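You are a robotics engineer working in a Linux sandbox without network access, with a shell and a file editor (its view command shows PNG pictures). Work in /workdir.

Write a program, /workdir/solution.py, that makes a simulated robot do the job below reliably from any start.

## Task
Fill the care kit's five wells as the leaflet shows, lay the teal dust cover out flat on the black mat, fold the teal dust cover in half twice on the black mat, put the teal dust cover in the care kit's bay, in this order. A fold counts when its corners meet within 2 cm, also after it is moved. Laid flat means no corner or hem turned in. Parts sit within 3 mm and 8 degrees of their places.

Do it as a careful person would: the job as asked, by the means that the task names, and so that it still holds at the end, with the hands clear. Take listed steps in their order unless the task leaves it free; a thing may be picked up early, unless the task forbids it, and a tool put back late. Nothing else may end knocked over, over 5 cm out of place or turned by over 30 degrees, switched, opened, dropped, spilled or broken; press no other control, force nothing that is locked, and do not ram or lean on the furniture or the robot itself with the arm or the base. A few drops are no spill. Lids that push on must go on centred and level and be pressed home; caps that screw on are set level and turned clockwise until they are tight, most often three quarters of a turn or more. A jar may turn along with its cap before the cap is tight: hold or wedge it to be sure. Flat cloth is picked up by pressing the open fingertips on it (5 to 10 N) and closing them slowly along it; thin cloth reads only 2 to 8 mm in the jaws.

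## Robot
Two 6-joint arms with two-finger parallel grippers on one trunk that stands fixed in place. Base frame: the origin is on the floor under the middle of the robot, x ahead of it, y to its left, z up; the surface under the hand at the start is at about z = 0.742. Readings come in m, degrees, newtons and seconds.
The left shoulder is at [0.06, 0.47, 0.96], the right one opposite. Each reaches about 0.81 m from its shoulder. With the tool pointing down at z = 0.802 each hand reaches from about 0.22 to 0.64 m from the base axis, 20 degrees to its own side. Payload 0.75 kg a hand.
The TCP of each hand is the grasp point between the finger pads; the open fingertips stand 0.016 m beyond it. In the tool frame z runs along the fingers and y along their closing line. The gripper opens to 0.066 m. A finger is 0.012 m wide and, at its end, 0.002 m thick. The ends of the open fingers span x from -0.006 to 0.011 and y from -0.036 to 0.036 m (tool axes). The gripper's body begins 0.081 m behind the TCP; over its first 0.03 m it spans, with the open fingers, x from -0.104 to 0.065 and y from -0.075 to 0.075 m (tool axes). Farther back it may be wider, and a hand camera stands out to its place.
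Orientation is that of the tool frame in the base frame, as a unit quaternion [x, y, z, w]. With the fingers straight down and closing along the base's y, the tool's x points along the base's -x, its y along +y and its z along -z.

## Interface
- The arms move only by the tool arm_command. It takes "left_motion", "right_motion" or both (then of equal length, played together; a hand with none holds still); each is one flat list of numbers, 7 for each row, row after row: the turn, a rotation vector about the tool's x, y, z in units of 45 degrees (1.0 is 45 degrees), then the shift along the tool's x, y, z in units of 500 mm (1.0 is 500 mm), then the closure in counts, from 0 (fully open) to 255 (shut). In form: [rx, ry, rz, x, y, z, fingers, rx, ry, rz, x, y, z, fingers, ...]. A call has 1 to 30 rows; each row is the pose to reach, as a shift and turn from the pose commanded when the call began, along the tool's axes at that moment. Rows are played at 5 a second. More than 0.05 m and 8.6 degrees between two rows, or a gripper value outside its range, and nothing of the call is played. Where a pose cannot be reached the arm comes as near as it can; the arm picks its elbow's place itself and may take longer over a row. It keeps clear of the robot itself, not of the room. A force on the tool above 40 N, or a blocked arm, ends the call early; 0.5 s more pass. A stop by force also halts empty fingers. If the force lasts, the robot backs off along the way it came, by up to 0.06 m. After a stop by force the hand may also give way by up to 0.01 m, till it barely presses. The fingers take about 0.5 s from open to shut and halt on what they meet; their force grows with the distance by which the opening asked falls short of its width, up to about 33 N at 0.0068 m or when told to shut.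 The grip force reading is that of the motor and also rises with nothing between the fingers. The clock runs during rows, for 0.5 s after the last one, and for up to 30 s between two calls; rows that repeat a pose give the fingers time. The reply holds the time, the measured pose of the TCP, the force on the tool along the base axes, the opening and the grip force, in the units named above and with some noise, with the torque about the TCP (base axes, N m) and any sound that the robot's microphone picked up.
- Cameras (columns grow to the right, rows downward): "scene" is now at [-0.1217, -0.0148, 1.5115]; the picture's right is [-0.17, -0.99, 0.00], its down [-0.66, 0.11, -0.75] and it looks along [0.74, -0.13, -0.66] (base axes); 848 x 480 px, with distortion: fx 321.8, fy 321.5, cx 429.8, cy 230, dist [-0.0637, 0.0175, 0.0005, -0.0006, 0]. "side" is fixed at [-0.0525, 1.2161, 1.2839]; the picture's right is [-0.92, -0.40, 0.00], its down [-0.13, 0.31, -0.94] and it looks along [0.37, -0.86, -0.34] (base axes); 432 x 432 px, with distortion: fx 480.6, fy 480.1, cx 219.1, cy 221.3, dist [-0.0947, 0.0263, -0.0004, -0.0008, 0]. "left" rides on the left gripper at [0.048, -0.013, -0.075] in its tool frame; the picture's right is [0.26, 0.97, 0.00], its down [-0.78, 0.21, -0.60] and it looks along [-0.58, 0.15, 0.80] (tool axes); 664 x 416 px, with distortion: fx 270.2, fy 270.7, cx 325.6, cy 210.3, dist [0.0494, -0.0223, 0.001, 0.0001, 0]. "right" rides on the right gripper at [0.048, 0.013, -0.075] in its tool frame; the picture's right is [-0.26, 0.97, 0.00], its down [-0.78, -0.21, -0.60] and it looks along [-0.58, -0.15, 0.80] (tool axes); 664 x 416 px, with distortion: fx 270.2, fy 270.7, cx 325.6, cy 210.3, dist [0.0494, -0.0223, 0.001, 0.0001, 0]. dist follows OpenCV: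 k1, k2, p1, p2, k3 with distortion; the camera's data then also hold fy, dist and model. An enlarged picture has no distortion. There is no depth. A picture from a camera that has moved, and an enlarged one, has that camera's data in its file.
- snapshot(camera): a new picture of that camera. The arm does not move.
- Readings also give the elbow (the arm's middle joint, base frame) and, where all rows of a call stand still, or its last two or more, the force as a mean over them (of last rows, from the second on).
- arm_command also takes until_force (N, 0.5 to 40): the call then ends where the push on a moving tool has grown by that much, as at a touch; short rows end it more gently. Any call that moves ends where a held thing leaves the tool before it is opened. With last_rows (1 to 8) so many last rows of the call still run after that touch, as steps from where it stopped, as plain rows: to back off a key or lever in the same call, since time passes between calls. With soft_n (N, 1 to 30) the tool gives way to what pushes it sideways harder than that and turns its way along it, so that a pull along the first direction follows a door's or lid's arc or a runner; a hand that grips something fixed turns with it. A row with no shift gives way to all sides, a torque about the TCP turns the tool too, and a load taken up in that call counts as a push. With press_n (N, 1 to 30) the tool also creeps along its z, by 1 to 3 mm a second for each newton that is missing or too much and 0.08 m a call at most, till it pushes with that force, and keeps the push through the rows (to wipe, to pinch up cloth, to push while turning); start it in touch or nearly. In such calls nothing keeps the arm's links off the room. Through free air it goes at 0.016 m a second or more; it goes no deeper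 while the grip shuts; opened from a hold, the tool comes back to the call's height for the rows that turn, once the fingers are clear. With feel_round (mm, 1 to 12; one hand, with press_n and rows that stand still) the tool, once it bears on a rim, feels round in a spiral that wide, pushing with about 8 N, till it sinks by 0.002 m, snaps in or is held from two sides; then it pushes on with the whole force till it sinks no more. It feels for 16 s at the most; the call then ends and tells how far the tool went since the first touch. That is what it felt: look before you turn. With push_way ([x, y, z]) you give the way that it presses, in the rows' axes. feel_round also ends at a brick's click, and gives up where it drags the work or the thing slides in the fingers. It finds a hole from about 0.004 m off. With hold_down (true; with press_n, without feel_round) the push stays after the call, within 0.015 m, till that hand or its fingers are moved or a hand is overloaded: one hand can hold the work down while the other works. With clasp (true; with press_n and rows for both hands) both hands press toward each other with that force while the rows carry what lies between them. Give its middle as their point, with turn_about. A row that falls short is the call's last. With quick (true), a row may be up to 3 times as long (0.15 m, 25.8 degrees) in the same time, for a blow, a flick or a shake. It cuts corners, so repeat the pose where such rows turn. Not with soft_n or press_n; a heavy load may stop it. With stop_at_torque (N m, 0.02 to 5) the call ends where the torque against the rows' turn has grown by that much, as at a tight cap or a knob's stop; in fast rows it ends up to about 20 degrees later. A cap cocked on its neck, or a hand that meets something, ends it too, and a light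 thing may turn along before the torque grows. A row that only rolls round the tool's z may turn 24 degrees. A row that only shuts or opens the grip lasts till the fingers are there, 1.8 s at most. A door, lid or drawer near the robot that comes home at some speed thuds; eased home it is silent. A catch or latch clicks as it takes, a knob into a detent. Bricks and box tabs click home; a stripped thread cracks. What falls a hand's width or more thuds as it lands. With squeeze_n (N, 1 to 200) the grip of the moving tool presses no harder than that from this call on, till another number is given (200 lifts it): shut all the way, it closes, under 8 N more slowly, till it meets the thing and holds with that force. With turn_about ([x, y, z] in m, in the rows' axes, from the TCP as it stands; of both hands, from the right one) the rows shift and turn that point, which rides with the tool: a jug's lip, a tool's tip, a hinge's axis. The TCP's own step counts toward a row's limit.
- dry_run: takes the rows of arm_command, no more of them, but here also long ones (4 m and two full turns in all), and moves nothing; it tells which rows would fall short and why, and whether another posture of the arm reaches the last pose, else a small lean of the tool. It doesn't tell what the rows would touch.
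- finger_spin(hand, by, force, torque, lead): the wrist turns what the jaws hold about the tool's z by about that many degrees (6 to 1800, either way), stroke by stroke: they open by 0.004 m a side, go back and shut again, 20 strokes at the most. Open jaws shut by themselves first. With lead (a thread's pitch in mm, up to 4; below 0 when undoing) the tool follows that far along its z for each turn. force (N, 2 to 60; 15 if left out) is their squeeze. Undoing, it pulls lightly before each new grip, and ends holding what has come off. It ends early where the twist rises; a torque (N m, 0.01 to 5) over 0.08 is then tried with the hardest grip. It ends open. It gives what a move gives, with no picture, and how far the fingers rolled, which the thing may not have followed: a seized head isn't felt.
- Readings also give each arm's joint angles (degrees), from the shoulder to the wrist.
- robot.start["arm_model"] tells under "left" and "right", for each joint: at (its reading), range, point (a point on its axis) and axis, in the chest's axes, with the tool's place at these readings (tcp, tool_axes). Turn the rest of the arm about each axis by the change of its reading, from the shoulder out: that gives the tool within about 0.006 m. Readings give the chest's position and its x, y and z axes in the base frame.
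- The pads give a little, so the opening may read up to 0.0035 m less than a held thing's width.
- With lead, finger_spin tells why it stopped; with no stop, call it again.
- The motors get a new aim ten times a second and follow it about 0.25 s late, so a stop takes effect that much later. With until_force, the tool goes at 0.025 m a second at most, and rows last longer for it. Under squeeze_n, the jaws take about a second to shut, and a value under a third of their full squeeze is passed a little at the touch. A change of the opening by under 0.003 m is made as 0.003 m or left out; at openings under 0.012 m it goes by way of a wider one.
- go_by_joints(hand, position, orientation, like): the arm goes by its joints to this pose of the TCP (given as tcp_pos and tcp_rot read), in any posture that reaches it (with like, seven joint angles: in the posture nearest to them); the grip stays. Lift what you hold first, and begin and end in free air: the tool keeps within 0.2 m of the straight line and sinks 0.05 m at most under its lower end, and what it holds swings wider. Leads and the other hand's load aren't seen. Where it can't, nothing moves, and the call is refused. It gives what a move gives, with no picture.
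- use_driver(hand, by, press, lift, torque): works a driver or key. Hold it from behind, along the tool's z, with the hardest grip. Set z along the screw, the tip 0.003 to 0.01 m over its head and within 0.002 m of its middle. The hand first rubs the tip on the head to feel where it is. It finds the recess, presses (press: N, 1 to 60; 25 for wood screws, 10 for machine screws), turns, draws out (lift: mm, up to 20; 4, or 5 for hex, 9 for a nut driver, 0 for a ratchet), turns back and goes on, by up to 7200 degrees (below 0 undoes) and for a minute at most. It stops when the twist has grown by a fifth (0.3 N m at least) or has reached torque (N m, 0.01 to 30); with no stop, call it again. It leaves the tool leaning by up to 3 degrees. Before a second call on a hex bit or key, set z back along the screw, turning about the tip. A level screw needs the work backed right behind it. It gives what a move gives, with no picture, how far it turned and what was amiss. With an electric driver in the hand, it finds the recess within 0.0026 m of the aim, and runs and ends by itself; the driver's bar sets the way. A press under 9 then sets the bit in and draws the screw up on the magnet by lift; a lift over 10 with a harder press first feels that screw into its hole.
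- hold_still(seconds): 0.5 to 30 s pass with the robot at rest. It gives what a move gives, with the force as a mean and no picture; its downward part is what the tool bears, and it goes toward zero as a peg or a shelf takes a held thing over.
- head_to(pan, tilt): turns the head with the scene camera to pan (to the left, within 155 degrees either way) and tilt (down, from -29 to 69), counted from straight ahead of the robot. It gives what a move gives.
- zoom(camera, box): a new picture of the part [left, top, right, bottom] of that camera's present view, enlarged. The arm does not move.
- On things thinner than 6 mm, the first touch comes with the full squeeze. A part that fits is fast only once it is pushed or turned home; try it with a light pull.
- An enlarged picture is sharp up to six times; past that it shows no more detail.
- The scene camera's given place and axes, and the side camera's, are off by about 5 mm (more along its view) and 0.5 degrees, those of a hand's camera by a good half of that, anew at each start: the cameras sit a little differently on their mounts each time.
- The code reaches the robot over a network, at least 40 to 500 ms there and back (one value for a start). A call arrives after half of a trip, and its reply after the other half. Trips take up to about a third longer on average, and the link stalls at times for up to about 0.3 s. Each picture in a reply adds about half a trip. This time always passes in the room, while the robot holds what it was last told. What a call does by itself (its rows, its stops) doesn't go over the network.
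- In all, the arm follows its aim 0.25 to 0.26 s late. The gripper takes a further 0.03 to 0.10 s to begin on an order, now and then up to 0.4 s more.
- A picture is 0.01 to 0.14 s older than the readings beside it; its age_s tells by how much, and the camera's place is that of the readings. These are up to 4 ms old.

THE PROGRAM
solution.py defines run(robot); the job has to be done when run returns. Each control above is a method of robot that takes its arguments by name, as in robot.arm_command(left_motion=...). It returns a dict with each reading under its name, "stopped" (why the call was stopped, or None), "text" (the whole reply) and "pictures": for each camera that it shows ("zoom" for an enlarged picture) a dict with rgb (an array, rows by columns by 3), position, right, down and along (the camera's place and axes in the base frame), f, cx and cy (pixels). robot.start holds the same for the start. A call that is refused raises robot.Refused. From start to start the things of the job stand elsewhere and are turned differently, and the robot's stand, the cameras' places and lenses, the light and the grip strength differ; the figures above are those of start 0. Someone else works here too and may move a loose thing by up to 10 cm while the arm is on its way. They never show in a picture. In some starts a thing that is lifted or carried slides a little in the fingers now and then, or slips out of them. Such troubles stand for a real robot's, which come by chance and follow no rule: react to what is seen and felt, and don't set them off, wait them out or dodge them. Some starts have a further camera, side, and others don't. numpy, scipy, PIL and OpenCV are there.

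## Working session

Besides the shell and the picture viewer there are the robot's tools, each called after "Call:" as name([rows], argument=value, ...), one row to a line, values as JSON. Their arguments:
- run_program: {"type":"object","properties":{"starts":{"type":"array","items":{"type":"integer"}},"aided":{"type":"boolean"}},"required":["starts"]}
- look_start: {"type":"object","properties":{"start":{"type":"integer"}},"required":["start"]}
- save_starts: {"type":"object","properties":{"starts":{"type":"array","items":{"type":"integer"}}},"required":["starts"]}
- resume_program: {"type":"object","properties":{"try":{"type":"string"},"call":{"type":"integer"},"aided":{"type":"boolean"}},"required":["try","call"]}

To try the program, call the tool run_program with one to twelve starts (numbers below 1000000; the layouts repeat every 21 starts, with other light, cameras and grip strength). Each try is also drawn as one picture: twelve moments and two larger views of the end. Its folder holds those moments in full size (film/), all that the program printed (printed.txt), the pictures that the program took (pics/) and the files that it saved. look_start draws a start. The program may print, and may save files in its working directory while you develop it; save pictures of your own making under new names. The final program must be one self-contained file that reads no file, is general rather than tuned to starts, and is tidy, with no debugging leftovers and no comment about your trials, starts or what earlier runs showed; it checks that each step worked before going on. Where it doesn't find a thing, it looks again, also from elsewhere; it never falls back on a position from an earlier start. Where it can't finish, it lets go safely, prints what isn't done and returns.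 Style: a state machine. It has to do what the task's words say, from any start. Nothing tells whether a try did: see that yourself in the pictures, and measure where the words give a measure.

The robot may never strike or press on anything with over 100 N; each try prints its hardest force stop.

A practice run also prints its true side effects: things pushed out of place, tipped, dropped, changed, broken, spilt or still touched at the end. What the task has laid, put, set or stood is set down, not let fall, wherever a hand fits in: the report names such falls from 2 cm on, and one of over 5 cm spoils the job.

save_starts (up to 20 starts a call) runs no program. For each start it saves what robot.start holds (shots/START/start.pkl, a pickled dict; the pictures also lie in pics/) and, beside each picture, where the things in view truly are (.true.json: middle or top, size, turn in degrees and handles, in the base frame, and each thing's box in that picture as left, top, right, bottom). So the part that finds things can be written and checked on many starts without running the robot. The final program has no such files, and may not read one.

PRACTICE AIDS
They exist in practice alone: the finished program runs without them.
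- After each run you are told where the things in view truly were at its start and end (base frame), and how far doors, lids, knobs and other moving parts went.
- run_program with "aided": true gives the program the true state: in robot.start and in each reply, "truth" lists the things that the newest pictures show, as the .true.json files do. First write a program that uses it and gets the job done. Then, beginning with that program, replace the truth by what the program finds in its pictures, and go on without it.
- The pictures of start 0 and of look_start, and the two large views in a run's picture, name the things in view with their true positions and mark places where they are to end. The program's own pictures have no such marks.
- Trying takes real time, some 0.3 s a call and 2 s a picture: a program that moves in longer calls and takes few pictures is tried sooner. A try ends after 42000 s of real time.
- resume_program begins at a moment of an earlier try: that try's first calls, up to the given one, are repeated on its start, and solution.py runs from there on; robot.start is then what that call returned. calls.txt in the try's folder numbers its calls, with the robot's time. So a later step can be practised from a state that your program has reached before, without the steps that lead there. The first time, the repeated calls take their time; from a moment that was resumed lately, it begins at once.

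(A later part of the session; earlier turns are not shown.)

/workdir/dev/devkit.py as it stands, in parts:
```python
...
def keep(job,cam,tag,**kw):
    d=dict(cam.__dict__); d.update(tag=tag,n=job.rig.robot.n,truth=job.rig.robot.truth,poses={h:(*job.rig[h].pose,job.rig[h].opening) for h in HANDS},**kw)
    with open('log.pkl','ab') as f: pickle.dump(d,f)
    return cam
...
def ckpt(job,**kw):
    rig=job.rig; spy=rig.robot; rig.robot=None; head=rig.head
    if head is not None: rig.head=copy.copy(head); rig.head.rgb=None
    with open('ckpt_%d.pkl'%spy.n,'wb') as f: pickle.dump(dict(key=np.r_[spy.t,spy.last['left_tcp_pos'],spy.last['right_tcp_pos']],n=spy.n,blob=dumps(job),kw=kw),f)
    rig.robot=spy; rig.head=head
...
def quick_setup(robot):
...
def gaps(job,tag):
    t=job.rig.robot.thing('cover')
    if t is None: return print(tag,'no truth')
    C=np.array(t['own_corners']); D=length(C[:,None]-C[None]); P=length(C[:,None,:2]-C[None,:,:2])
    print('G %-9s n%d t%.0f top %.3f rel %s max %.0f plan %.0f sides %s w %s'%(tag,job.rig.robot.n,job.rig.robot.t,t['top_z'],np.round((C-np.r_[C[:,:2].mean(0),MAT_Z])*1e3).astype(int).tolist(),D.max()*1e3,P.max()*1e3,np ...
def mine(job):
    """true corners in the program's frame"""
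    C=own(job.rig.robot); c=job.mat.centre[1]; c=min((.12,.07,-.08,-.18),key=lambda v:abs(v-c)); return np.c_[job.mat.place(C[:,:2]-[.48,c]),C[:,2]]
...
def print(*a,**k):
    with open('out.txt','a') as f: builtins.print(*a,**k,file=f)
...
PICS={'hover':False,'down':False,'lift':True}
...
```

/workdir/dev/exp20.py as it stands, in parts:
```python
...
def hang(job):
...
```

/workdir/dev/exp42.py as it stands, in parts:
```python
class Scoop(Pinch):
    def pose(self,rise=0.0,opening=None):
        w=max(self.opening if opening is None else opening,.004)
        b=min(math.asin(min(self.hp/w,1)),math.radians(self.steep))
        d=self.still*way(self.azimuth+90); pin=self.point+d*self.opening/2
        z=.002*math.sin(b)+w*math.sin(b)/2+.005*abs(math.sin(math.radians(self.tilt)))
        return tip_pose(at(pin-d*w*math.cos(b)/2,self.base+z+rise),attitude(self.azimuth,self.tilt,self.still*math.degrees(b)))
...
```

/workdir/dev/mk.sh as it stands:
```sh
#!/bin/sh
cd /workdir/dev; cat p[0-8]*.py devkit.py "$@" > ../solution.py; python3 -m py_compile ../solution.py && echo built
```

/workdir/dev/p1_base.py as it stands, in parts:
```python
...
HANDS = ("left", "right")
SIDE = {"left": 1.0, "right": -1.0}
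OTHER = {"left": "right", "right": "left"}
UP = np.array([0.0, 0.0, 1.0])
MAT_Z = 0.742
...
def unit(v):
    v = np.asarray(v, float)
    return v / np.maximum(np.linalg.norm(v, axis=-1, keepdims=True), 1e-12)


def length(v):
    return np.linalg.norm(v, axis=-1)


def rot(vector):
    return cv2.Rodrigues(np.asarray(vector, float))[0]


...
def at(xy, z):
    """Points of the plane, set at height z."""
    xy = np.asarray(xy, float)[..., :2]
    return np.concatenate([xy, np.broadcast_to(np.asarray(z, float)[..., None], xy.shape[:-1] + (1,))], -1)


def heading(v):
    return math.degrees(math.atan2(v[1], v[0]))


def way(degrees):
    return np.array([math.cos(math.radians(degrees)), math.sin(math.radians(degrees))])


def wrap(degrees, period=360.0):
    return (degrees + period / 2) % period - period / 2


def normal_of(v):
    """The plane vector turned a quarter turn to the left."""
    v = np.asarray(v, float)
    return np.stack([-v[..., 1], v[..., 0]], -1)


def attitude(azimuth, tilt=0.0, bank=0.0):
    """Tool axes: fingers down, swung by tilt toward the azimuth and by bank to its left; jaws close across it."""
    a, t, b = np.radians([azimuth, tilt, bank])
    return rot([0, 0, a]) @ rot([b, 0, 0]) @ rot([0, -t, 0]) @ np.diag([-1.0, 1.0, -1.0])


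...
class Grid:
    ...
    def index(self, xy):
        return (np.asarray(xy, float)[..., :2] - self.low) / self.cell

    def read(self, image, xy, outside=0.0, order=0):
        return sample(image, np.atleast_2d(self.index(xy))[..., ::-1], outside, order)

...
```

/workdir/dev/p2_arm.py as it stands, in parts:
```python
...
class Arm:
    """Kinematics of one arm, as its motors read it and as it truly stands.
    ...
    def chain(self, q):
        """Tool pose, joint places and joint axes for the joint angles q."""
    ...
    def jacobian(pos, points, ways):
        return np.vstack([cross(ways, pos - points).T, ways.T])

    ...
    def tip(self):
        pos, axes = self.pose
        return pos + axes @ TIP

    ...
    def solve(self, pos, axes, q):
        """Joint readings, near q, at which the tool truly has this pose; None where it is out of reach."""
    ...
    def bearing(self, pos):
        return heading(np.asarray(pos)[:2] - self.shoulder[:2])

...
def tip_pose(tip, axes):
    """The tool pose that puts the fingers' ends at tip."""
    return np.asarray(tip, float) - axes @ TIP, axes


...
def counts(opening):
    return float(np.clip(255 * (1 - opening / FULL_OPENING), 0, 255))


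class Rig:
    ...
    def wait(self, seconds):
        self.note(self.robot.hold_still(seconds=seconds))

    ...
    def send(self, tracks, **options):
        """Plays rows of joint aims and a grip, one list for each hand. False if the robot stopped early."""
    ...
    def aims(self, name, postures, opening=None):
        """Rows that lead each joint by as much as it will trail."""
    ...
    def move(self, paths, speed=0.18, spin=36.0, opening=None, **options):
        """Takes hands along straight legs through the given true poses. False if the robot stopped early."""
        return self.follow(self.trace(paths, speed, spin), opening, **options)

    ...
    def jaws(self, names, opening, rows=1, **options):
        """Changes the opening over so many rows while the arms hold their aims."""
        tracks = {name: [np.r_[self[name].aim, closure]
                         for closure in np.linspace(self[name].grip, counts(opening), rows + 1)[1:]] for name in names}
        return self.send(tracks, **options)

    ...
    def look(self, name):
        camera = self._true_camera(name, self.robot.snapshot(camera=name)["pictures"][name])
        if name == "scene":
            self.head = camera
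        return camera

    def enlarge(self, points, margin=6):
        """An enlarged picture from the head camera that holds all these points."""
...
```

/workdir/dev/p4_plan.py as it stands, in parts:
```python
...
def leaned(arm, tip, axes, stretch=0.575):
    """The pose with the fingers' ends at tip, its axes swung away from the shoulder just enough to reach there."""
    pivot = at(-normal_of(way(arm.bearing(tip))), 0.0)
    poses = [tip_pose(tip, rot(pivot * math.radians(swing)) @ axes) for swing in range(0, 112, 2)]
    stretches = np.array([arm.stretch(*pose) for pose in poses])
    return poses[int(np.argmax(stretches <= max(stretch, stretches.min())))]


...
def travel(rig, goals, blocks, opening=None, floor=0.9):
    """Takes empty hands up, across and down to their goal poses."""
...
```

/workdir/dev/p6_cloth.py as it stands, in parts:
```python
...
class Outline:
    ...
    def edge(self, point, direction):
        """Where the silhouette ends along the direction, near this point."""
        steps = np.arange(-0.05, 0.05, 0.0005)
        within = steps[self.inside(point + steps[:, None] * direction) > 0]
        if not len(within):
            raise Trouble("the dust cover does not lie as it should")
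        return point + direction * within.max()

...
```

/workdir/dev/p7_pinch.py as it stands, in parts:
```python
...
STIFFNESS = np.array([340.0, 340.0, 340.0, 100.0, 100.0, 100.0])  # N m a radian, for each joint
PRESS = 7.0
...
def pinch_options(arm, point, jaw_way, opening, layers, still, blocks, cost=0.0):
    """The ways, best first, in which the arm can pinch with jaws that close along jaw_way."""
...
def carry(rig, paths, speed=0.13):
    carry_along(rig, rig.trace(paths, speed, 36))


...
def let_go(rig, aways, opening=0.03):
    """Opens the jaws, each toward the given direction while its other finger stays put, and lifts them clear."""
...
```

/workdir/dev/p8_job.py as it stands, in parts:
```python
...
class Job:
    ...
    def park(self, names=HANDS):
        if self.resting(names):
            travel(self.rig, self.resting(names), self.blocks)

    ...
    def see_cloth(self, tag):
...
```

View /workdir/pics/a.png

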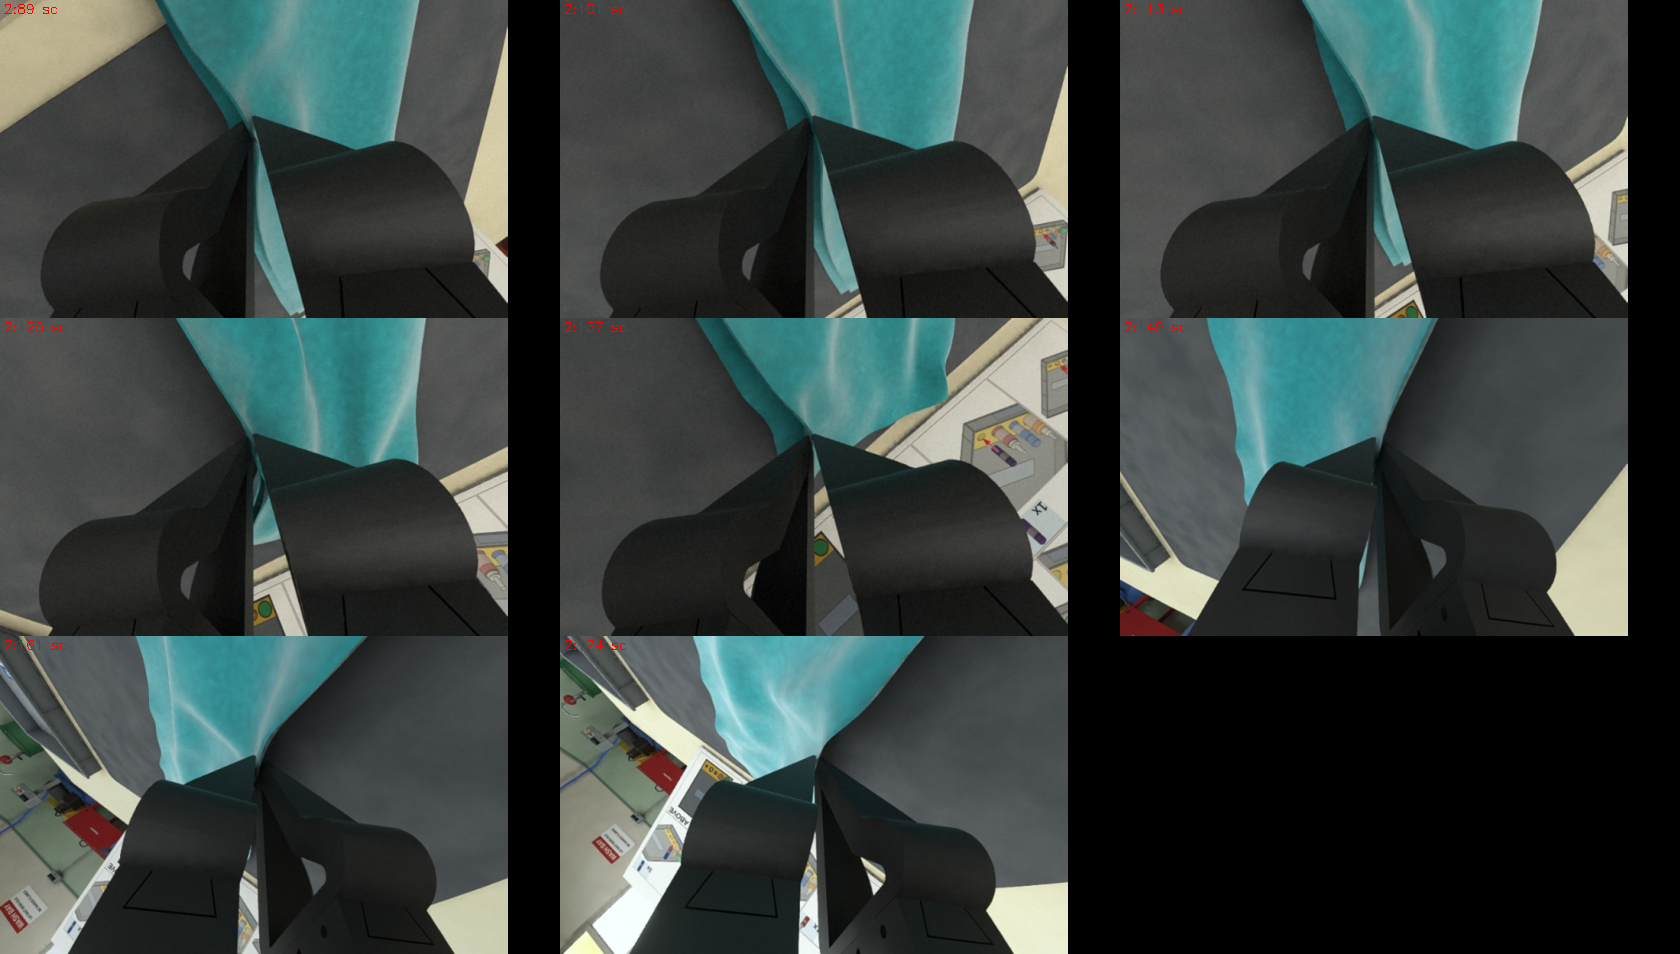

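```bash
cd /workdir/dev
cat > exp43.py <<'E'
def jaw_pose(pin,d,w,hp,hb,steep,azimuth,still,tilt=0):
    """pin finger's end at pin (height hp), the blade w away along d at height hb"""
    b=float(np.clip(math.asin(np.clip((hp-hb)/max(w,.004),-1,1)),-math.radians(steep),math.radians(steep)))
    z=hb+.002*abs(math.sin(b))+w*math.sin(b)/2+.005*abs(math.sin(math.radians(tilt)))
    return tip_pose(at(pin+d*w*math.cos(b)/2,MAT_Z+z),attitude(azimuth,tilt,still*math.degrees(b)))
def play(rig,name,steps,plan,pin,d):
    """steps: (w,hp,hb,force) one per row"""
    arm=rig[name]; q=[arm.q]
    for w,hp,hb,f in steps:
        s=arm.solve(*jaw_pose(pin,d,w,hp,hb,12,plan.azimuth,plan.still,plan.tilt),q[-1]); q.append(q[-1] if s is None else s)
    rows=rig.aims(name,q)
    for row,qq,(w,hp,hb,f) in zip(rows,q[1:],steps):
        pos,_,points,ways=arm.chain(qq); row[:6]-=f*Arm.jacobian(pos,points,ways)[2]/STIFFNESS; row[6]=counts(w)
    k=0
    while k<len(rows) and not rig.send({name:rows[k:]}):
        k=max(k+3,int(np.argmin([abs(s[0]-arm.opening) for s in steps])))
def lin(a,b,n): return [tuple(v) for v in np.linspace(a,b,n+1)[1:]]
def rel(job,pin,d):
    C=mine(job); R=np.c_[(C[:,:2]-pin)@np.array([d,normal_of(d)]).T,C[:,2]-MAT_Z]*1e3
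    return [r.round().astype(int).tolist() for r in R if length(r)<90]
def gather(job,name,edge,d,bite,times,layers,tag):
    rig=job.rig; arm=rig[name]; w=bite+.009; pin=edge-d*bite; hp=.002*layers
    plan=next(pinch_options(arm,pin+d*w/2,heading(d),w,(2,0),-1,job.blocks))
    travel(rig,{name:plan.pose(.035)},job.blocks,w); rig.look('scene'); print('GATHER',tag,'bite',bite,'tilt',plan.tilt,'before',rel(job,pin,d))
    play(rig,name,lin((w,.035,.031,0),(w,hp,0,0),5)+[(w,hp,0,PRESS)],plan,pin,d)
    for k in range(times):
        play(rig,name,lin((w,hp,0,PRESS),(0,hp,0,.7*PRESS),14),plan,pin,d); rig.jaws([name],0.0)
        keep(job,rig.look(name),'sc'); print('  shut',k,round(arm.opening*1e3,1),rel(job,pin,d))
        if k<times-1:
            play(rig,name,lin((.004,hp,.004,3),(w,hp,hp+.003,4),4)+[(w,hp,hp+.003,4)],plan,pin,d)
            keep(job,rig.look(name),'sc'); print('  open',k,rel(job,pin,d))
            play(rig,name,lin((w,hp,hp,4),(w,hp,0,PRESS),2),plan,pin,d)
    rig.move({name:[tip_pose(arm.tip+.035*UP,arm.pose[1])]},.05)
    keep(job,rig.look(name),'sc'); print('  lifted',round(arm.opening*1e3,1),rel(job,pin,d))
    rig.move({name:[tip_pose(at(pin,MAT_Z+.008),arm.pose[1])]},.05)
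    let_go(rig,{name:np.zeros(2)},.025); keep(job,rig.look(name),'sc'); print('  released',rel(job,pin,d)); job.park()
def run(robot):
    global JOB
    spy,job,rig=quick_setup(robot); JOB=job; PICS.clear(); rig.look('scene')
    t=job.turner; h=OTHER[t]; M=rig[h].tip[:2]; along,out=job.along,job.out
    rig.move({t:[leaned(rig[t],rig[t].tip+[-.12,0,.06],rig[t].pose[1])]}); let_go(rig,{h:-out},.04); job.park()
    cloth=job.see_cloth('strip'); d=unit(along+out); P=cloth.points[np.argmax(cloth.points@d)]
    gather(job,t,P,d,.034,3,2,'corner')
    for s,bite in((.12,.025),(.24,.04)):
        cloth=job.see_cloth('strip'); gather(job,t,cloth.edge(M+s*along+.145*out,out),out,bite,3,2,'hem')
E
./mk.sh exp43.py
```

```text
built
```

Call:
resume_program(try="086_start2", call=73, aided=true)

```text
start 2: the program ran to its end; ended at 359 s after 87 calls; force stops 0; side effects: none; picture: runs/089_start2/film.png
truly, at the start (base frame, m): small grease tub middle [0.314, 0.096, 0.764], turned -86.0 degrees; oil dropper bottle middle [0.376, 0.255, 0.789], turned -178.0 degrees; spare tap tube middle [0.378, 0.164, 0.784], turned -102.0 degrees; push grease gun middle [0.469, 0.33, 0.789], turned 18.0 degrees; fuse vial middle [0.549, 0.128, 0.768], turned 152.0 degrees; teal dust cover middle [0.489, -0.123, 0.767], its own corners [[0.524, -0.077, 0.743], [0.592, -0.155, 0.743], [0.504, -0.099, 0.806], [0.324, -0.089, 0.743]], 21% lying open; black mat top [0.48, -0.18, 0.742], turned -90.0 degrees; care kit's bay top [0.515, -0.575, 0.744], turned -90.0 degrees; care kit case middle [0.482, -0.575, 0.757], turned -90.0 degrees; care kit leaflet middle [0.801, -0.129, 0.873], turned -92.0 degrees
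truly, at the end (base frame, m): small grease tub middle [0.329, 0.293, 0.764], turned -87.0 degrees; oil dropper bottle middle [0.368, 0.301, 0.789], turned -163.0 degrees; spare tap tube middle [0.402, 0.273, 0.751], turned 106.0 degrees; push grease gun middle [0.469, 0.33, 0.789], turned 18.0 degrees; fuse vial middle [0.564, 0.285, 0.748], turned 152.0 degrees; teal dust cover middle [0.454, -0.125, 0.747], its own corners [[0.648, -0.222, 0.752], [0.629, -0.229, 0.743], [0.226, -0.157, 0.735], [0.246, -0.165, 0.752]], 47% lying open; black mat top [0.48, -0.18, 0.742], turned -90.0 degrees; care kit's bay top [0.515, -0.575, 0.744], turned -90.0 degrees; care kit case middle [0.482, -0.575, 0.757], turned -90.0 degrees
```

```bash
cd /workdir/dev && grep -v '^SEE\|rect' ../runs/089_start2/out.txt | cut -c1-220 | tail -50; python3 view.py '^sc$' 4 480 089_start2; cat view.py
```

```text
resumed from (np.float64(0.0006999999999999611), '/workdir/runs/086_start2/ckpt_73.pkl')
G strip     n83 t226 top 0.767 rel [[220, -35, 1], [205, -45, 2], [-217, 41, -18], [-210, 38, 11]] max 444 plan 444 sides [ 18 431  30 436] w [40.0, 39.8]
GATHER corner bite 0.034 tilt 28 before [[34, 19, 1], [34, 1, 2]]
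  shut 0 2.5 [[21, 9, 16], [6, 2, 1]]
  open 0 [[22, 10, 9], [17, -1, 1]]
  shut 1 2.2 [[8, 10, 23], [6, -1, 1]]
  open 1 [[18, 10, 10], [12, -2, 1]]
  shut 2 2.0 [[8, 15, 16], [6, -1, 2]]
  lifted 2.0 [[7, 17, 47], [6, -2, 34]]
  released [[25, 14, 10], [23, -4, 1]]
G strip     n109 t270 top 0.767 rel [[215, -31, 10], [199, -39, 1], [-214, 40, -17], [-201, 31, 9]] max 436 plan 435 sides [ 20 421  30 421] w [40.0, 25.0]
GATHER hem bite 0.025 tilt 0 before []
  shut 0 10.0 []
  open 0 []
  shut 1 7.5 []
  open 1 []
  shut 2 7.0 []
  lifted 2.0 []
  released []
G strip     n135 t315 top 0.767 rel [[214, -30, 10], [198, -38, 1], [-214, 40, -13], [-197, 28, 9]] max 434 plan 434 sides [ 20 419  30 415] w [40.0, 25.3]
GATHER hem bite 0.04 tilt 0 before []
  shut 0 7.0 []
  open 0 []
  shut 1 1.8 []
  open 1 []
  shut 2 4.0 []
  lifted 2.5 []
  released []
21
import sys,pickle,glob,re,numpy as np,cv2
def load(run):
    L=[]
    with open(f'/workdir/runs/{run}/log.pkl','rb') as f:
        while True:
            try: L.append(pickle.load(f))
            except EOFError: return L
def sheet(ims,n,w,out='a.png'):
    T=[]
    for tag,im in ims:
        h=int(w*482/848); s=min(w/im.shape[1],h/im.shape[0]); r=cv2.resize(im,None,fx=s,fy=s,interpolation=cv2.INTER_AREA); c=np.zeros((h,w,3),np.uint8); c[:r.shape[0],:r.shape[1]]=r[:h,:w]
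        cv2.putText(c,tag,(3,13),0,.45,(255,0,0),1); T.append(c)
    while len(T)%n: T.append(T[0]*0)
    cv2.imwrite('/workdir/pics/'+out,np.vstack([np.hstack(T[i:i+n]) for i in range(0,len(T),n)])[...,::-1])
if __name__=='__main__':
    pat,n,w=sys.argv[1],int(sys.argv[2]),int(sys.argv[3]); ims=[]
    for run in sys.argv[4:]:
        for e in load(run):
            if re.search(pat,e['tag']): ims.append((f"{run.split('start')[1]}:{e['n']} {e['tag']}",e.get('drawn',e['rgb'])))
    sheet(ims,n,w); print(len(ims))
```

View /workdir/pics/a.png

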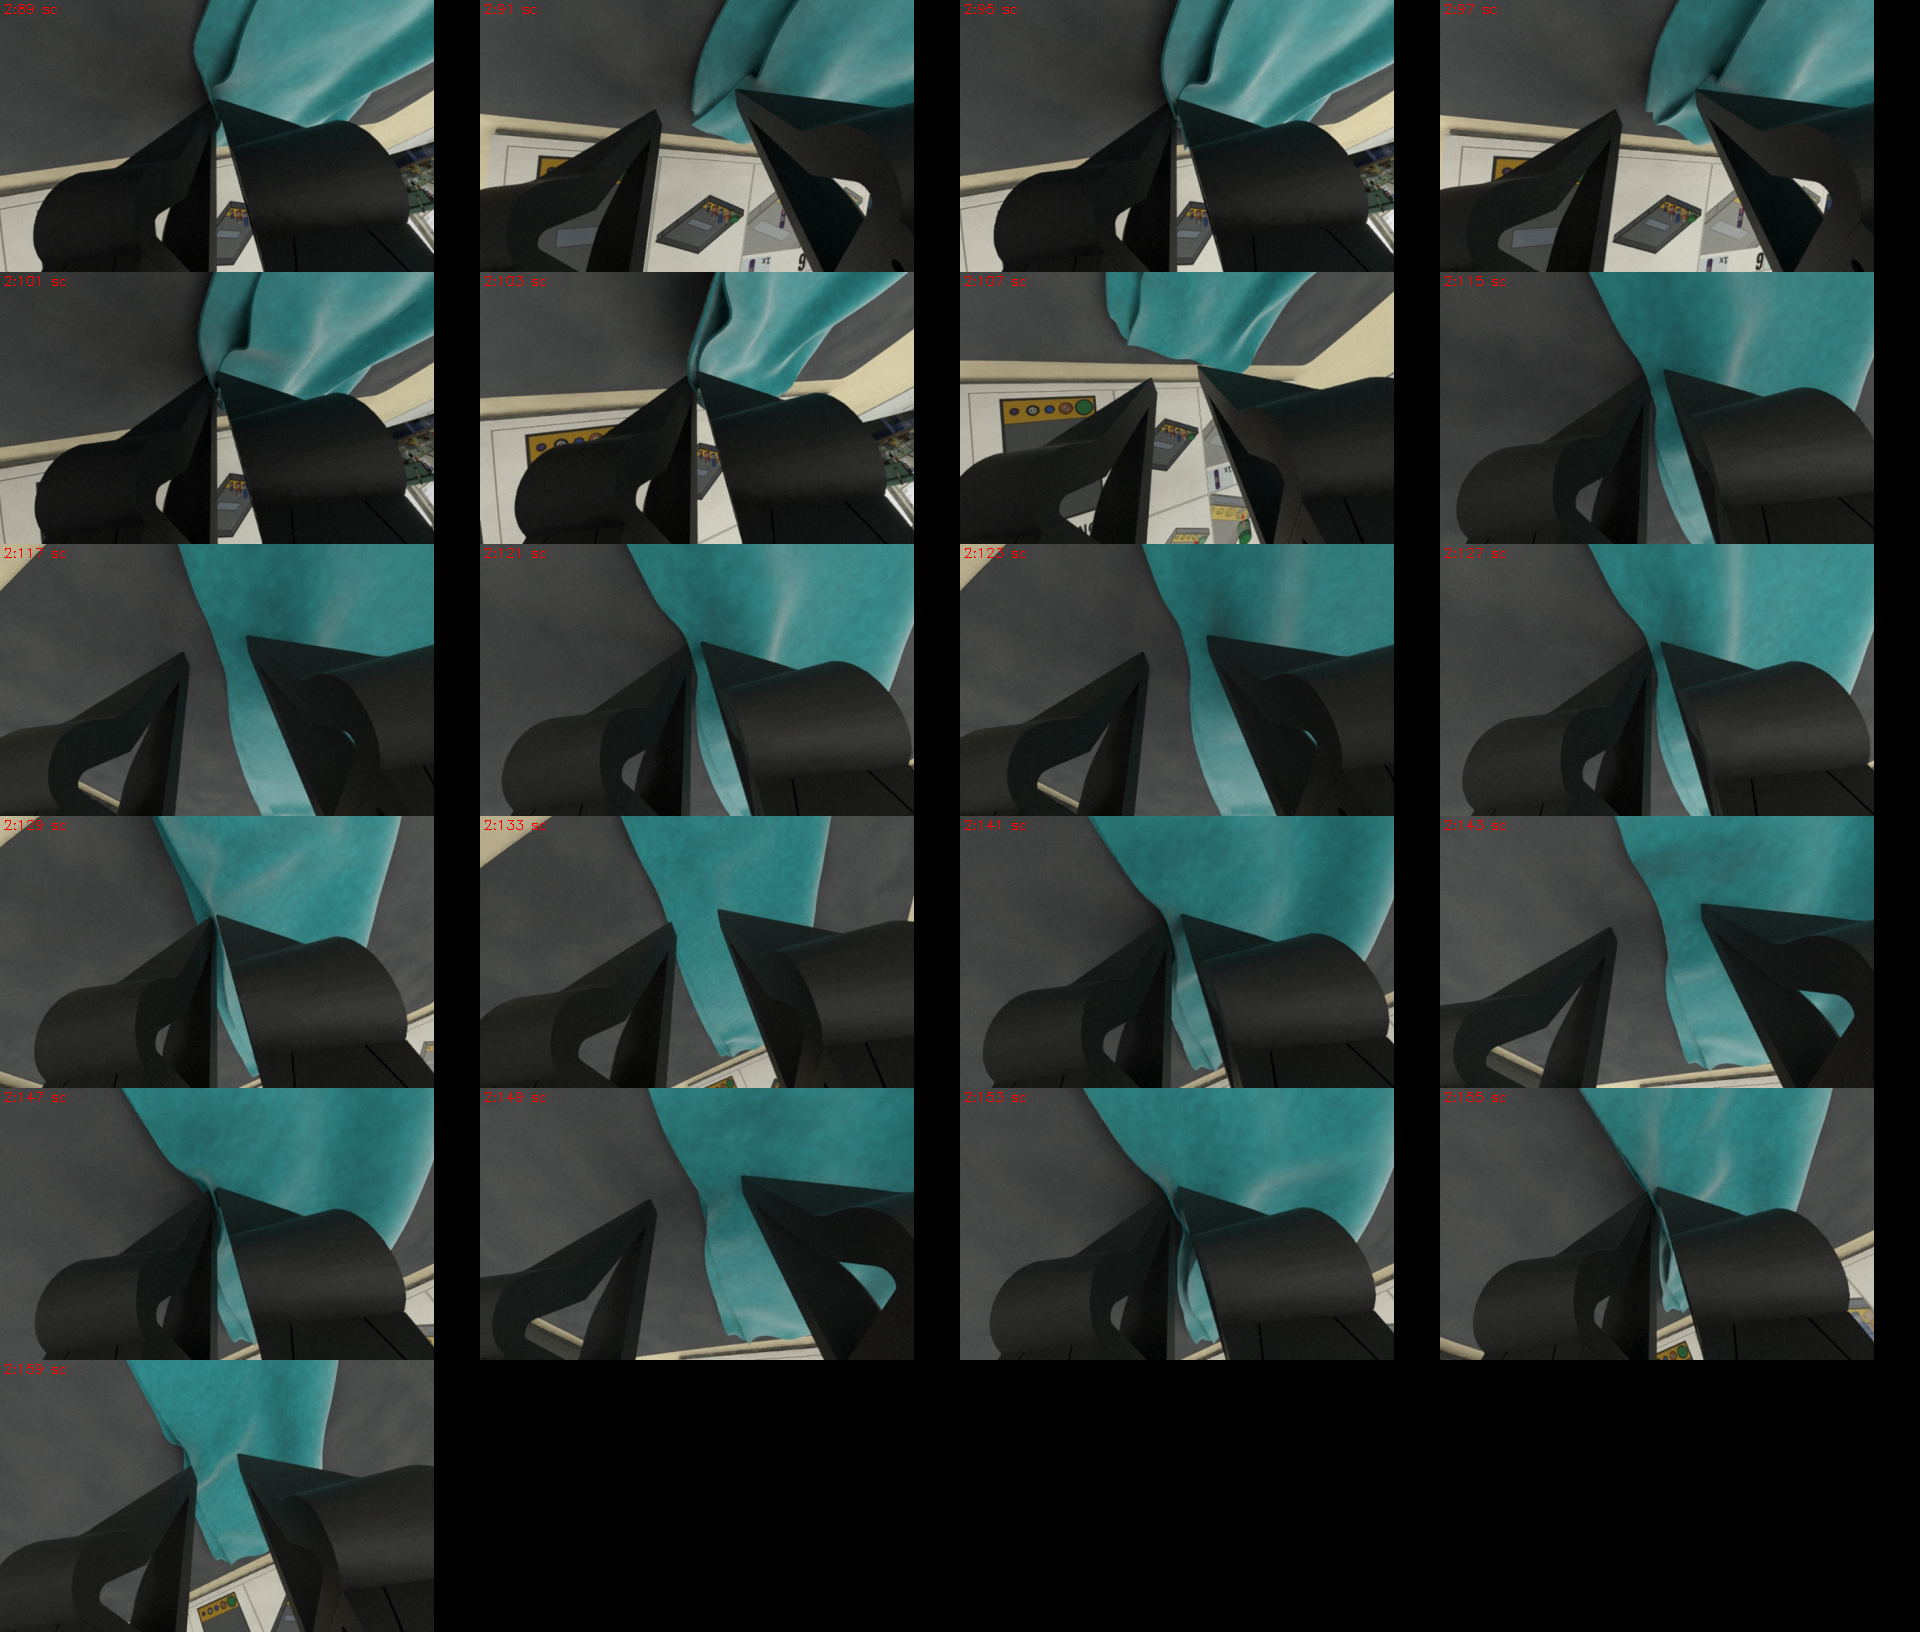

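```bash
cd /workdir/dev
for r in ../runs/086_start*; do echo $r; grep -E '^F (strip|landed|mat|bay)|^G (smoothed|packet)' $r/out.txt | cut -c1-150; done
```

```text
../runs/086_start0
../runs/086_start1
../runs/086_start10
G smoothed  n184 t501 top 0.760 rel [[-154, 213, 3], [148, 211, 11], [157, -205, 7], [-152, -220, 7]] max 525 plan 525 sides [302 416 309 433] w [0.0,
F strip    [[-219, 5, 0], [-216, 11, 7], [216, -1, 9], [219, -15, 4]] w [2.0, 2.0]
F landed   [[-4, 11, 26], [-11, 24, 34], [9, 23, 10], [14, 12, 3]] w [2.0, 2.4]
G packet    n223 t580 top 0.768 rel [[-4, -5, 7], [-2, 1, 15], [5, 7, 2], [0, -4, 6]] max 16 plan 15 sides [10 16 13  4] w [40.1, 16.3]
F mat      [[-2, -1, 15], [-3, 5, 7], [1, 4, 6], [4, -8, 2]] w [40.1, 16.3]
G packet    n225 t580 top 0.768 rel [[-4, -5, 7], [-2, 1, 15], [5, 7, 2], [0, -4, 6]] max 16 plan 15 sides [10 16 13  4] w [40.1, 16.3]
F mat      [[-2, -1, 15], [-3, 5, 7], [1, 4, 6], [4, -8, 2]] w [40.1, 16.3]
F bay      [[-44, 61, 26], [21, 16, 38], [12, -27, 36], [11, -51, 13]] w [40.1, 25.2]
../runs/086_start12
G smoothed  n69 t194 top 0.765 rel [[155, 200, 23], [-137, 228, 1], [-165, -208, 3], [148, -221, 3]] max 533 plan 533 sides [294 437 313 423] w [0.0, 
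F strip    [[-218, 4, -11], [-210, 9, -3], [227, -8, 5], [201, -5, 1]] w [2.4, 2.3]
F landed   [[-3, 18, 29], [0, 14, 9], [17, 1, 4], [8, 15, 1]] w [2.4, 1.6]
G packet    n110 t283 top 0.771 rel [[4, -5, 15], [-8, -2, 9], [9, 10, 5], [-4, -3, 1]] max 21 plan 21 sides [14 21 19 16] w [39.6, 16.3]
F mat      [[5, 4, 15], [-8, 4, 9], [7, -12, 5], [-4, 4, 1]] w [39.6, 16.3]
G packet    n112 t283 top 0.771 rel [[4, -5, 15], [-8, -2, 9], [9, 10, 5], [-4, -3, 1]] max 21 plan 21 sides [14 21 19 16] w [39.6, 16.3]
F mat      [[5, 4, 15], [-8, 4, 9], [7, -12, 5], [-4, 4, 1]] w [39.6, 16.3]
F bay      [[-18, 1, 3], [6, 4, 16], [6, 9, 27], [5, -15, 14]] w [39.6, 24.9]
../runs/086_start13
G smoothed  n61 t162 top 0.755 rel [[-158, -213, 1], [150, -220, 1], [159, 209, 13], [-150, 224, 2]] max 536 plan 536 sides [308 429 310 437] w [0.0, 
F strip    [[-222, -7, -11], [-213, 15, -6], [223, -13, 1], [212, 5, 1]] w [2.1, 2.6]
F landed   [[6, 5, 16], [-5, 21, 33], [19, 1, 1], [6, 17, 1]] w [2.1, 2.1]
G packet    n106 t240 top 0.767 rel [[12, -8, 4], [-9, 16, 1], [6, -10, 1], [-10, 3, 1]] max 32 plan 32 sides [32 30 21 25] w [16.4, 39.8]
F mat      [[10, -11, 4], [-5, 17, 1], [4, -11, 1], [-9, 5, 1]] w [16.4, 39.8]
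G smoothed  n175 t428 top 0.755 rel [[165, -205, 1], [-149, -223, 5], [-162, 214, 1], [146, 213, 13]] max 531 plan 531 sides [315 437 308 419] w [0.0,
F strip    [[-218, 6, -5], [-209, 13, 2], [227, -9, 1], [200, -9, 1]] w [2.1, 2.3]
F landed   [[-1, 13, 27], [-25, 11, 29], [22, 9, 10], [19, 17, 1]] w [2.1, 2.3]
G packet    n214 t497 top 0.771 rel [[-1, 0, 14], [-8, -1, 13], [7, -3, 7], [2, 5, 1]] max 17 plan 15 sides [ 7 16 11 14] w [15.6, 39.8]
F mat      [[-1, 0, 14], [-8, 0, 13], [6, -5, 7], [3, 4, 1]] w [15.6, 39.8]
G packet    n216 t497 top 0.771 rel [[-1, 0, 14], [-8, -1, 13], [7, -3, 7], [2, 5, 1]] max 17 plan 15 sides [ 7 16 11 14] w [15.6, 39.8]
F mat      [[-1, 0, 14], [-8, 0, 13], [6, -5, 7], [3, 4, 1]] w [15.6, 39.8]
F bay      [[-32, 26, 3], [8, -10, 26], [12, -11, 25], [12, -5, 17]] w [15.6, 25.0]
../runs/086_start16
G smoothed  n61 t160 top 0.755 rel [[155, 217, 7], [-157, 219, 1], [-155, -220, 1], [158, -217, 7]] max 538 plan 538 sides [312 439 313 434] w [0.0, 0
F strip    [[-218, -1, -12], [-217, 2, -11], [218, 2, 10], [216, -3, 8]] w [2.4, 2.2]
G smoothed  n277 t703 top 0.757 rel [[-162, 207, 1], [139, 222, 4], [167, -202, 3], [-144, -226, 1]] max 530 plan 530 sides [301 425 312 433] w [0.0, 
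F strip    [[-217, 7, -8], [-211, 2, -18], [214, -4, 1], [214, -5, 2]] w [2.4, 2.2]
../runs/086_start2
G smoothed  n60 t171 top 0.757 rel [[-157, -219, 1], [158, -212, 1], [152, 213, 13], [-151, 218, 8]] max 531 plan 531 sides [315 425 303 437] w [0.0, 
F strip    [[-223, 6, -16], [-213, 7, 12], [224, -13, 1], [211, 1, 4]] w [2.5, 2.2]
F landed   [[8, 0, 7], [-68, -52, 3], [19, 1, 2], [8, 13, 3]] w [2.5, 2.2]
G packet    n106 t258 top 0.773 rel [[23, -14, 2], [9, -25, 2], [18, -16, 22], [-52, 56, 3]] max 103 plan 103 sides [ 18  24 102 103] w [40.0, 16.0]
F mat      [[22, 12, 22], [-62, -43, 3], [26, 9, 2], [15, 23, 2]] w [40.0, 16.0]
../runs/086_start3
G smoothed  n109 t268 top 0.753 rel [[-184, 196, 9], [129, 228, 11], [182, -194, 6], [-128, -229, 8]] max 534 plan 534 sides [315 425 311 429] w [0.0,
F strip    [[-217, 7, 7], [-211, 3, -19], [217, -11, 5], [211, 0, 12]] w [2.3, 2.1]
F landed   [[-27, 13, 11], [-113, -65, 25], [18, 7, 6], [14, 15, 8]] w [2.3, 1.8]
G packet    n154 t345 top 0.776 rel [[16, -26, 8], [-78, 74, 26], [34, -21, 6], [27, -27, 12]] max 148 plan 147 sides [138 148  11  12] w [40.0, 15.4]
F mat      [[21, 22, 8], [-91, -56, 26], [38, 13, 6], [32, 21, 12]] w [40.0, 15.4]
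../runs/086_start4
G smoothed  n67 t193 top 0.757 rel [[151, 220, 7], [-165, 215, 1], [-147, -222, 3], [162, -213, 1]] max 539 plan 539 sides [316 437 309 433] w [0.0, 0
F strip    [[-218, 6, -6], [-218, -1, -5], [217, -9, 1], [219, 4, 2]] w [2.4, 2.4]
F landed   [[6, 18, 30], [11, 11, 25], [15, 18, 1], [13, 28, 2]] w [2.4, 3.2]
G packet    n109 t284 top 0.770 rel [[9, 6, 6], [6, 2, 7], [-9, -9, 2], [-5, 2, 1]] max 23 plan 23 sides [ 5 19 11 15] w [39.4, 16.2]
F mat      [[5, -3, 7], [7, -7, 6], [-5, 0, 1], [-7, 10, 2]] w [39.4, 16.2]
../runs/086_start6
G smoothed  n67 t159 top 0.764 rel [[-164, -210, 1], [129, -214, 22], [175, 198, 7], [-139, 227, 1]] max 530 plan 530 sides [294 415 315 439] w [0.0, 
G smoothed  n104 t256 top 0.756 rel [[163, -206, 10], [-140, -224, 1], [-168, 213, 1], [145, 218, 8]] max 534 plan 534 sides [304 438 313 424] w [0.0,
F strip    [[-217, 1, -8], [-216, 8, -7], [217, 3, 1], [215, -11, 1]] w [2.2, 2.3]
../runs/086_start7
G smoothed  n62 t182 top 0.759 rel [[-150, 214, 1], [149, 219, 6], [159, -214, 5], [-157, -219, 1]] max 534 plan 533 sides [299 432 316 432] w [0.0, 0
F strip    [[-224, -10, -6], [-210, 23, -9], [224, -13, 3], [211, 0, 1]] w [2.5, 2.2]
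../runs/086_start9
```

```bash
cd /workdir/dev
python3 - <<'E'
s=open('exp43.py').read()
open('expq.py','w').write(s[:s.index('def play(')]+'''
def lin(a,b,n): return [tuple(v) for v in np.linspace(a,b,n+1)[1:]]
def rel(job,pin,d,r=90):
    C=mine(job); R=np.c_[(C[:,:2]-pin)@np.array([d,normal_of(d)]).T,C[:,2]-MAT_Z]*1e3
    return {i:v.round().astype(int).tolist() for i,v in enumerate(R) if length(v)<r}
class Sc:
    def __init__(s,job,name,tip,d,bite,layers,yaw=0):
        s.w=bite+.011; s.pin=tip[:2]-d*bite; s.d=d; s.bite=bite; s.hp=.002*layers; arm=job.rig[name]
        s.plan=min(pinch_options(arm,s.pin+d*s.w/2,heading(d),s.w,(2,0),-1,job.blocks),key=lambda p:p.cost+(wrap(p.azimuth+yaw-arm.bearing(tip))/80)**2)
    def pose(s,w,hp,hb): return jaw_pose(s.pin,s.d,w,hp,hb,12,s.plan.azimuth,s.plan.still,s.plan.tilt)
def play(rig,S,steps):
    rows={}
    for name,s in S.items():
        arm=rig[name]; q=[arm.q]; st=steps(s)
        for w,hp,hb,f in st:
            r=arm.solve(*s.pose(w,hp,hb),q[-1]); q.append(q[-1] if r is None else r)
        rows[name]=rig.aims(name,q)
        for row,qq,(w,hp,hb,f) in zip(rows[name],q[1:],st):
            pos,_,points,ways=arm.chain(qq); row[:6]-=f*Arm.jacobian(pos,points,ways)[2]/STIFFNESS; row[6]=counts(w)
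    k=0
    while k<len(st) and not rig.send({n:r[k:] for n,r in rows.items()}):
        k=max(k+3,int(np.argmin([abs(v[0]-arm.opening) for v in st])))
def show(job,S,tag,pic=True):
    for n,s in S.items():
        if pic: keep(job,job.rig.look(n),tag)
        print('  ',tag,n,'w',round(job.rig[n].opening*1e3,1),'z %.0f'%((job.rig[n].tip[2]-MAT_Z)*1e3),rel(job,job.rig[n].tip[:2],s.d))
def scoop(job,S,times=1):
    rig=job.rig
    travel(rig,{n:s.pose(s.w,.035,.031) for n,s in S.items()},job.blocks,{n:s.w for n,s in S.items()})
    play(rig,S,lambda s:lin((s.w,.035,.031,0),(s.w,s.hp,0,0),5)+[(s.w,s.hp,0,PRESS)])
    for k in range(times):
        if k: play(rig,S,lambda s:lin((.004,s.hp,.004,3),(s.w,s.hp,s.hp+.003,4),4)+lin((s.w,s.hp,s.hp,4),(s.w,s.hp,0,PRESS),2))
        play(rig,S,lambda s:lin((s.w,s.hp,0,PRESS),(0,s.hp,0,.7*PRESS),14)); rig.jaws(S,0.0)
    for _ in range(3):
        if rig.move({n:[s.pose(0,.03,.03)] for n,s in S.items()},.05): break
    show(job,S,'lifted')
def turned(arm,tip,azimuth,lean):
    """lean: plan vector (degrees) toward which the wrist goes"""
    return leaned(arm,np.asarray(tip),rot(np.radians(at(normal_of(np.asarray(lean,float)),0.)))@attitude(azimuth),.58)
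def flip(job,S,goals,yaws,leans,H,land=.007):
    paths={n:[] for n in S}
    for n,s in S.items():
        span=length(goals[n]-s.pin)
        for u,h in((.06,.38),(.2,.8),(.5,1),(.72,.8),(.87,.42),(.955,.16),(1,0)):
            paths[n].append(turned(job.rig[n],at(s.pin+u*(goals[n]-s.pin),MAT_Z+land+H*h),s.plan.azimuth+yaws[n]*min(1,1.15*u),np.array(leans[n])*min(1,1.1*u)**2))
    carry(job.rig,paths,.09)
    for n,s in S.items(): s.d=way(heading(-s.d)+yaws[n])
    show(job,S,'landed')
def unhand(job,S,opening=.02):
    rig=job.rig; P={}
    for n,s in S.items():
        tip,axes=rig[n].tip,rig[n].pose[1]; tip=tip-axes[:,1]*np.sign(axes[:2,1]@s.d)*opening/2
        P[n]=[leaned(rig[n],tip+b,axes,.585) for b in(0*UP,at(s.d*.03,.004),at(s.d*.035,.07))]
    rig.move({n:p[:1] for n,p in P.items()},.02,opening=opening); rig.move({n:p[1:] for n,p in P.items()},.05)
def overview(job,tag):
    job.park(); c=job.mat.centre; keep(job,job.rig.enlarge(at(c+[[-.24,.26],[-.24,-.56],[.2,.26],[.2,-.56]],MAT_Z)),'over'+tag); gaps(job,tag); ckpt(job,state=tag)
def closeup(job,p,tag): keep(job,job.rig.enlarge(np.array([at(p,MAT_Z)+[dx,dy,dz] for dx in(-.04,.06) for dy in(-.07,.07) for dz in(0,.03)])),'close'+tag)
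''')
E
cat > exp44.py <<'E'
def F1(job,bites):
    C=mine(job)[:,:2]; o=C.mean(0); idx=[int(np.argmax((C-o)@way(a))) for a in(135,45,-45,-135)]; NL,FL,FR,NR=C[idx]; job.idx=idx; print('idx NL,FL,FR,NR',idx)
    ex=unit(FL+FR-NL-NR); ey=normal_of(ex); yaws={'left':-90,'right':90}
    S={n:Sc(job,n,p,unit(ex+SIDE[n]*ey),b,1,yaws[n]) for n,p,b in zip(HANDS,(FL,FR),bites)}
    scoop(job,S)
    flip(job,S,{n:p-unit(SIDE[n]*ey-ex)*S[n].bite for n,p in zip(HANDS,(NL,NR))},yaws,{n:(-14,38*SIDE[n]) for n in HANDS},.10)
    unhand(job,S); overview(job,'F1')
    for p,n in zip((NL,NR),HANDS): print('  F1',n,rel(job,p,S[n].d)); closeup(job,p,'F1')
def F2(job,H,bite=.034):
    C=mine(job)[:,:2]; NL,FL,FR,NR=C[job.idx]; ey=unit(NL-NR); ex=-normal_of(ey); n='right' if job.mat.centre[1]<0 else 'left'
    S={n:Sc(job,n,NL,unit(ey-ex),bite,2,-90)}; scoop(job,S)
    flip(job,S,{n:NR-unit(-ey-ex)*bite},{n:-90},{n:(-14,-38) if n=='right' else(0,0)},H,.011)
    unhand(job,S); overview(job,'F2'); print('  F2',rel(job,NR,S[n].d,200)); closeup(job,NR,'F2')
def ST(job,bite=.036):
    rig=job.rig; C=mine(job)[:,:2]; NR=C[job.idx[3]]; n='right'; arm=rig[n]
    S={n:Sc(job,n,NR,way(-135),bite,4)}; scoop(job,S); s=S[n]; bay=job.kit.bay; az=s.plan.azimuth
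    a=bay+[.09,.05]; b=bay+[-.105,-.06]
    carry(rig,{n:[turned(arm,at(p,z),az,(0,0)) for p,z in((s.pin+[.03,.04],.86),(s.pin+[.09,.09],1.0),(s.pin+[.13,.05],1.1),(a,1.1))]},.12); rig.wait(.8)
    keep(job,rig.enlarge(np.array([at(a+[dx,dy],z) for dx in(-.1,.1) for dy in(-.15,.15) for z in(.76,1.12)])),'overhang'); show(job,S,'hanging')
    carry(rig,{n:[turned(arm,at(a+u*(b-a),z),az,np.array([0,-30.])*u) for u,z in((0,1.0),(.12,.95),(.35,.89),(.62,.83),(.86,.78),(1,.756))]},.08); show(job,S,'laid')
    unhand(job,S); overview(job,'bay'); print('  bay',rel(job,b,s.d,200)); closeup(job,b,'bay')
def run(robot):
    global JOB
    spy,job,rig=quick_setup(robot); JOB=job; PICS.clear(); rig.look('scene'); overview(job,'flat')
    F1(job,(.022,.03)); F2(job,.13); ST(job)
E
./mk.sh expq.py exp44.py
```

```text
built
```

Call:
resume_program(try="086_start4", call=61, aided=true)

```text
start 4: the program crashed; ended at 198 s after 9 calls; force stops 0; side effects: kit taps on the floor; kit cover is still touched; picture: runs/090_start4/film.png
truly, at the start (base frame, m): small grease tub middle [0.618, 0.352, 0.764], turned -72.0 degrees; oil dropper bottle middle [0.356, 0.219, 0.789], turned 28.0 degrees; spare tap tube middle [0.398, 0.281, 0.784], turned -112.0 degrees; push grease gun middle [0.501, 0.252, 0.789], turned -107.0 degrees; fuse vial middle [0.628, 0.201, 0.768], turned 5.0 degrees; teal dust cover middle [0.516, -0.122, 0.766], its own corners [[0.553, -0.078, 0.743], [0.619, -0.152, 0.745], [0.474, -0.091, 0.777], [0.375, -0.097, 0.743]], 18% lying open; black mat top [0.48, -0.08, 0.742], turned -90.0 degrees; care kit's bay top [0.515, -0.475, 0.744], turned -90.0 degrees
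truly, at the end (base frame, m): small grease tub middle [0.62, 0.398, 0.764], turned -79.0 degrees; oil dropper bottle middle [0.356, 0.434, 0.757], turned -2.0 degrees; spare tap tube middle [0.739, 0.539, 0.011], turned 90.0 degrees; push grease gun middle [0.4, 0.461, 0.754], turned 166.0 degrees; fuse vial middle [0.634, 0.243, 0.748], turned -9.0 degrees; teal dust cover middle [0.475, -0.082, 0.744], its own corners [[0.622, 0.135, 0.743], [0.309, 0.133, 0.743], [0.327, -0.304, 0.745], [0.616, -0.272, 0.772]], 98% lying open; black mat top [0.48, -0.08, 0.742], turned -90.0 degrees; care kit's bay top [0.515, -0.475, 0.744], turned -90.0 degrees; care kit case middle [0.482, -0.475, 0.757], turned -90.0 degrees; care kit leaflet middle [0.805, -0.076, 0.873], turned -93.0 degrees
Traceback (most recent call last):
  File "solution.py", line 2563, in run
    F1(job,(.022,.03)); F2(job,.13); ST(job)
    ~~^^^^^^^^^^^^^^^^
  File "solution.py", line 2544, in F1
    flip(job,S,{n:p-unit(SIDE[n]*ey-ex)*S[n].bite for n,p in zip(HANDS,(NL,NR))},yaws,{n:(-14,38*SIDE[n]) for n in HANDS},.10)
    ~~~~^^^^^^^^^^^^^^^^^^^^^^^^^^^^^^^^^^^^^^^^^^^^^^^^^^^^^^^^^^^^^^^^^^^^^^^^^^^^^^^^^^^^^^^^^^^^^^^^^^^^^^^^^^^^^^^^^^^^^^
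  File "solution.py", line 2527, in flip
    carry(job.rig,paths,.09)
    ~~~~~^^^^^^^^^^^^^^^^^^^
  File "solution.py", line 1516, in carry
    carry_along(rig, rig.trace(paths, speed, 36))
                     ~~~~~~~~~^^^^^^^^^^^^^^^^^^
  File "solution.py", line 423, in trace
    raise Trouble(f"the {name} hand cannot reach {np.round(pose[0], 3)}")
<run_path>.Trouble: the right hand cannot reach [ 0.388 -0.291  0.813]
```

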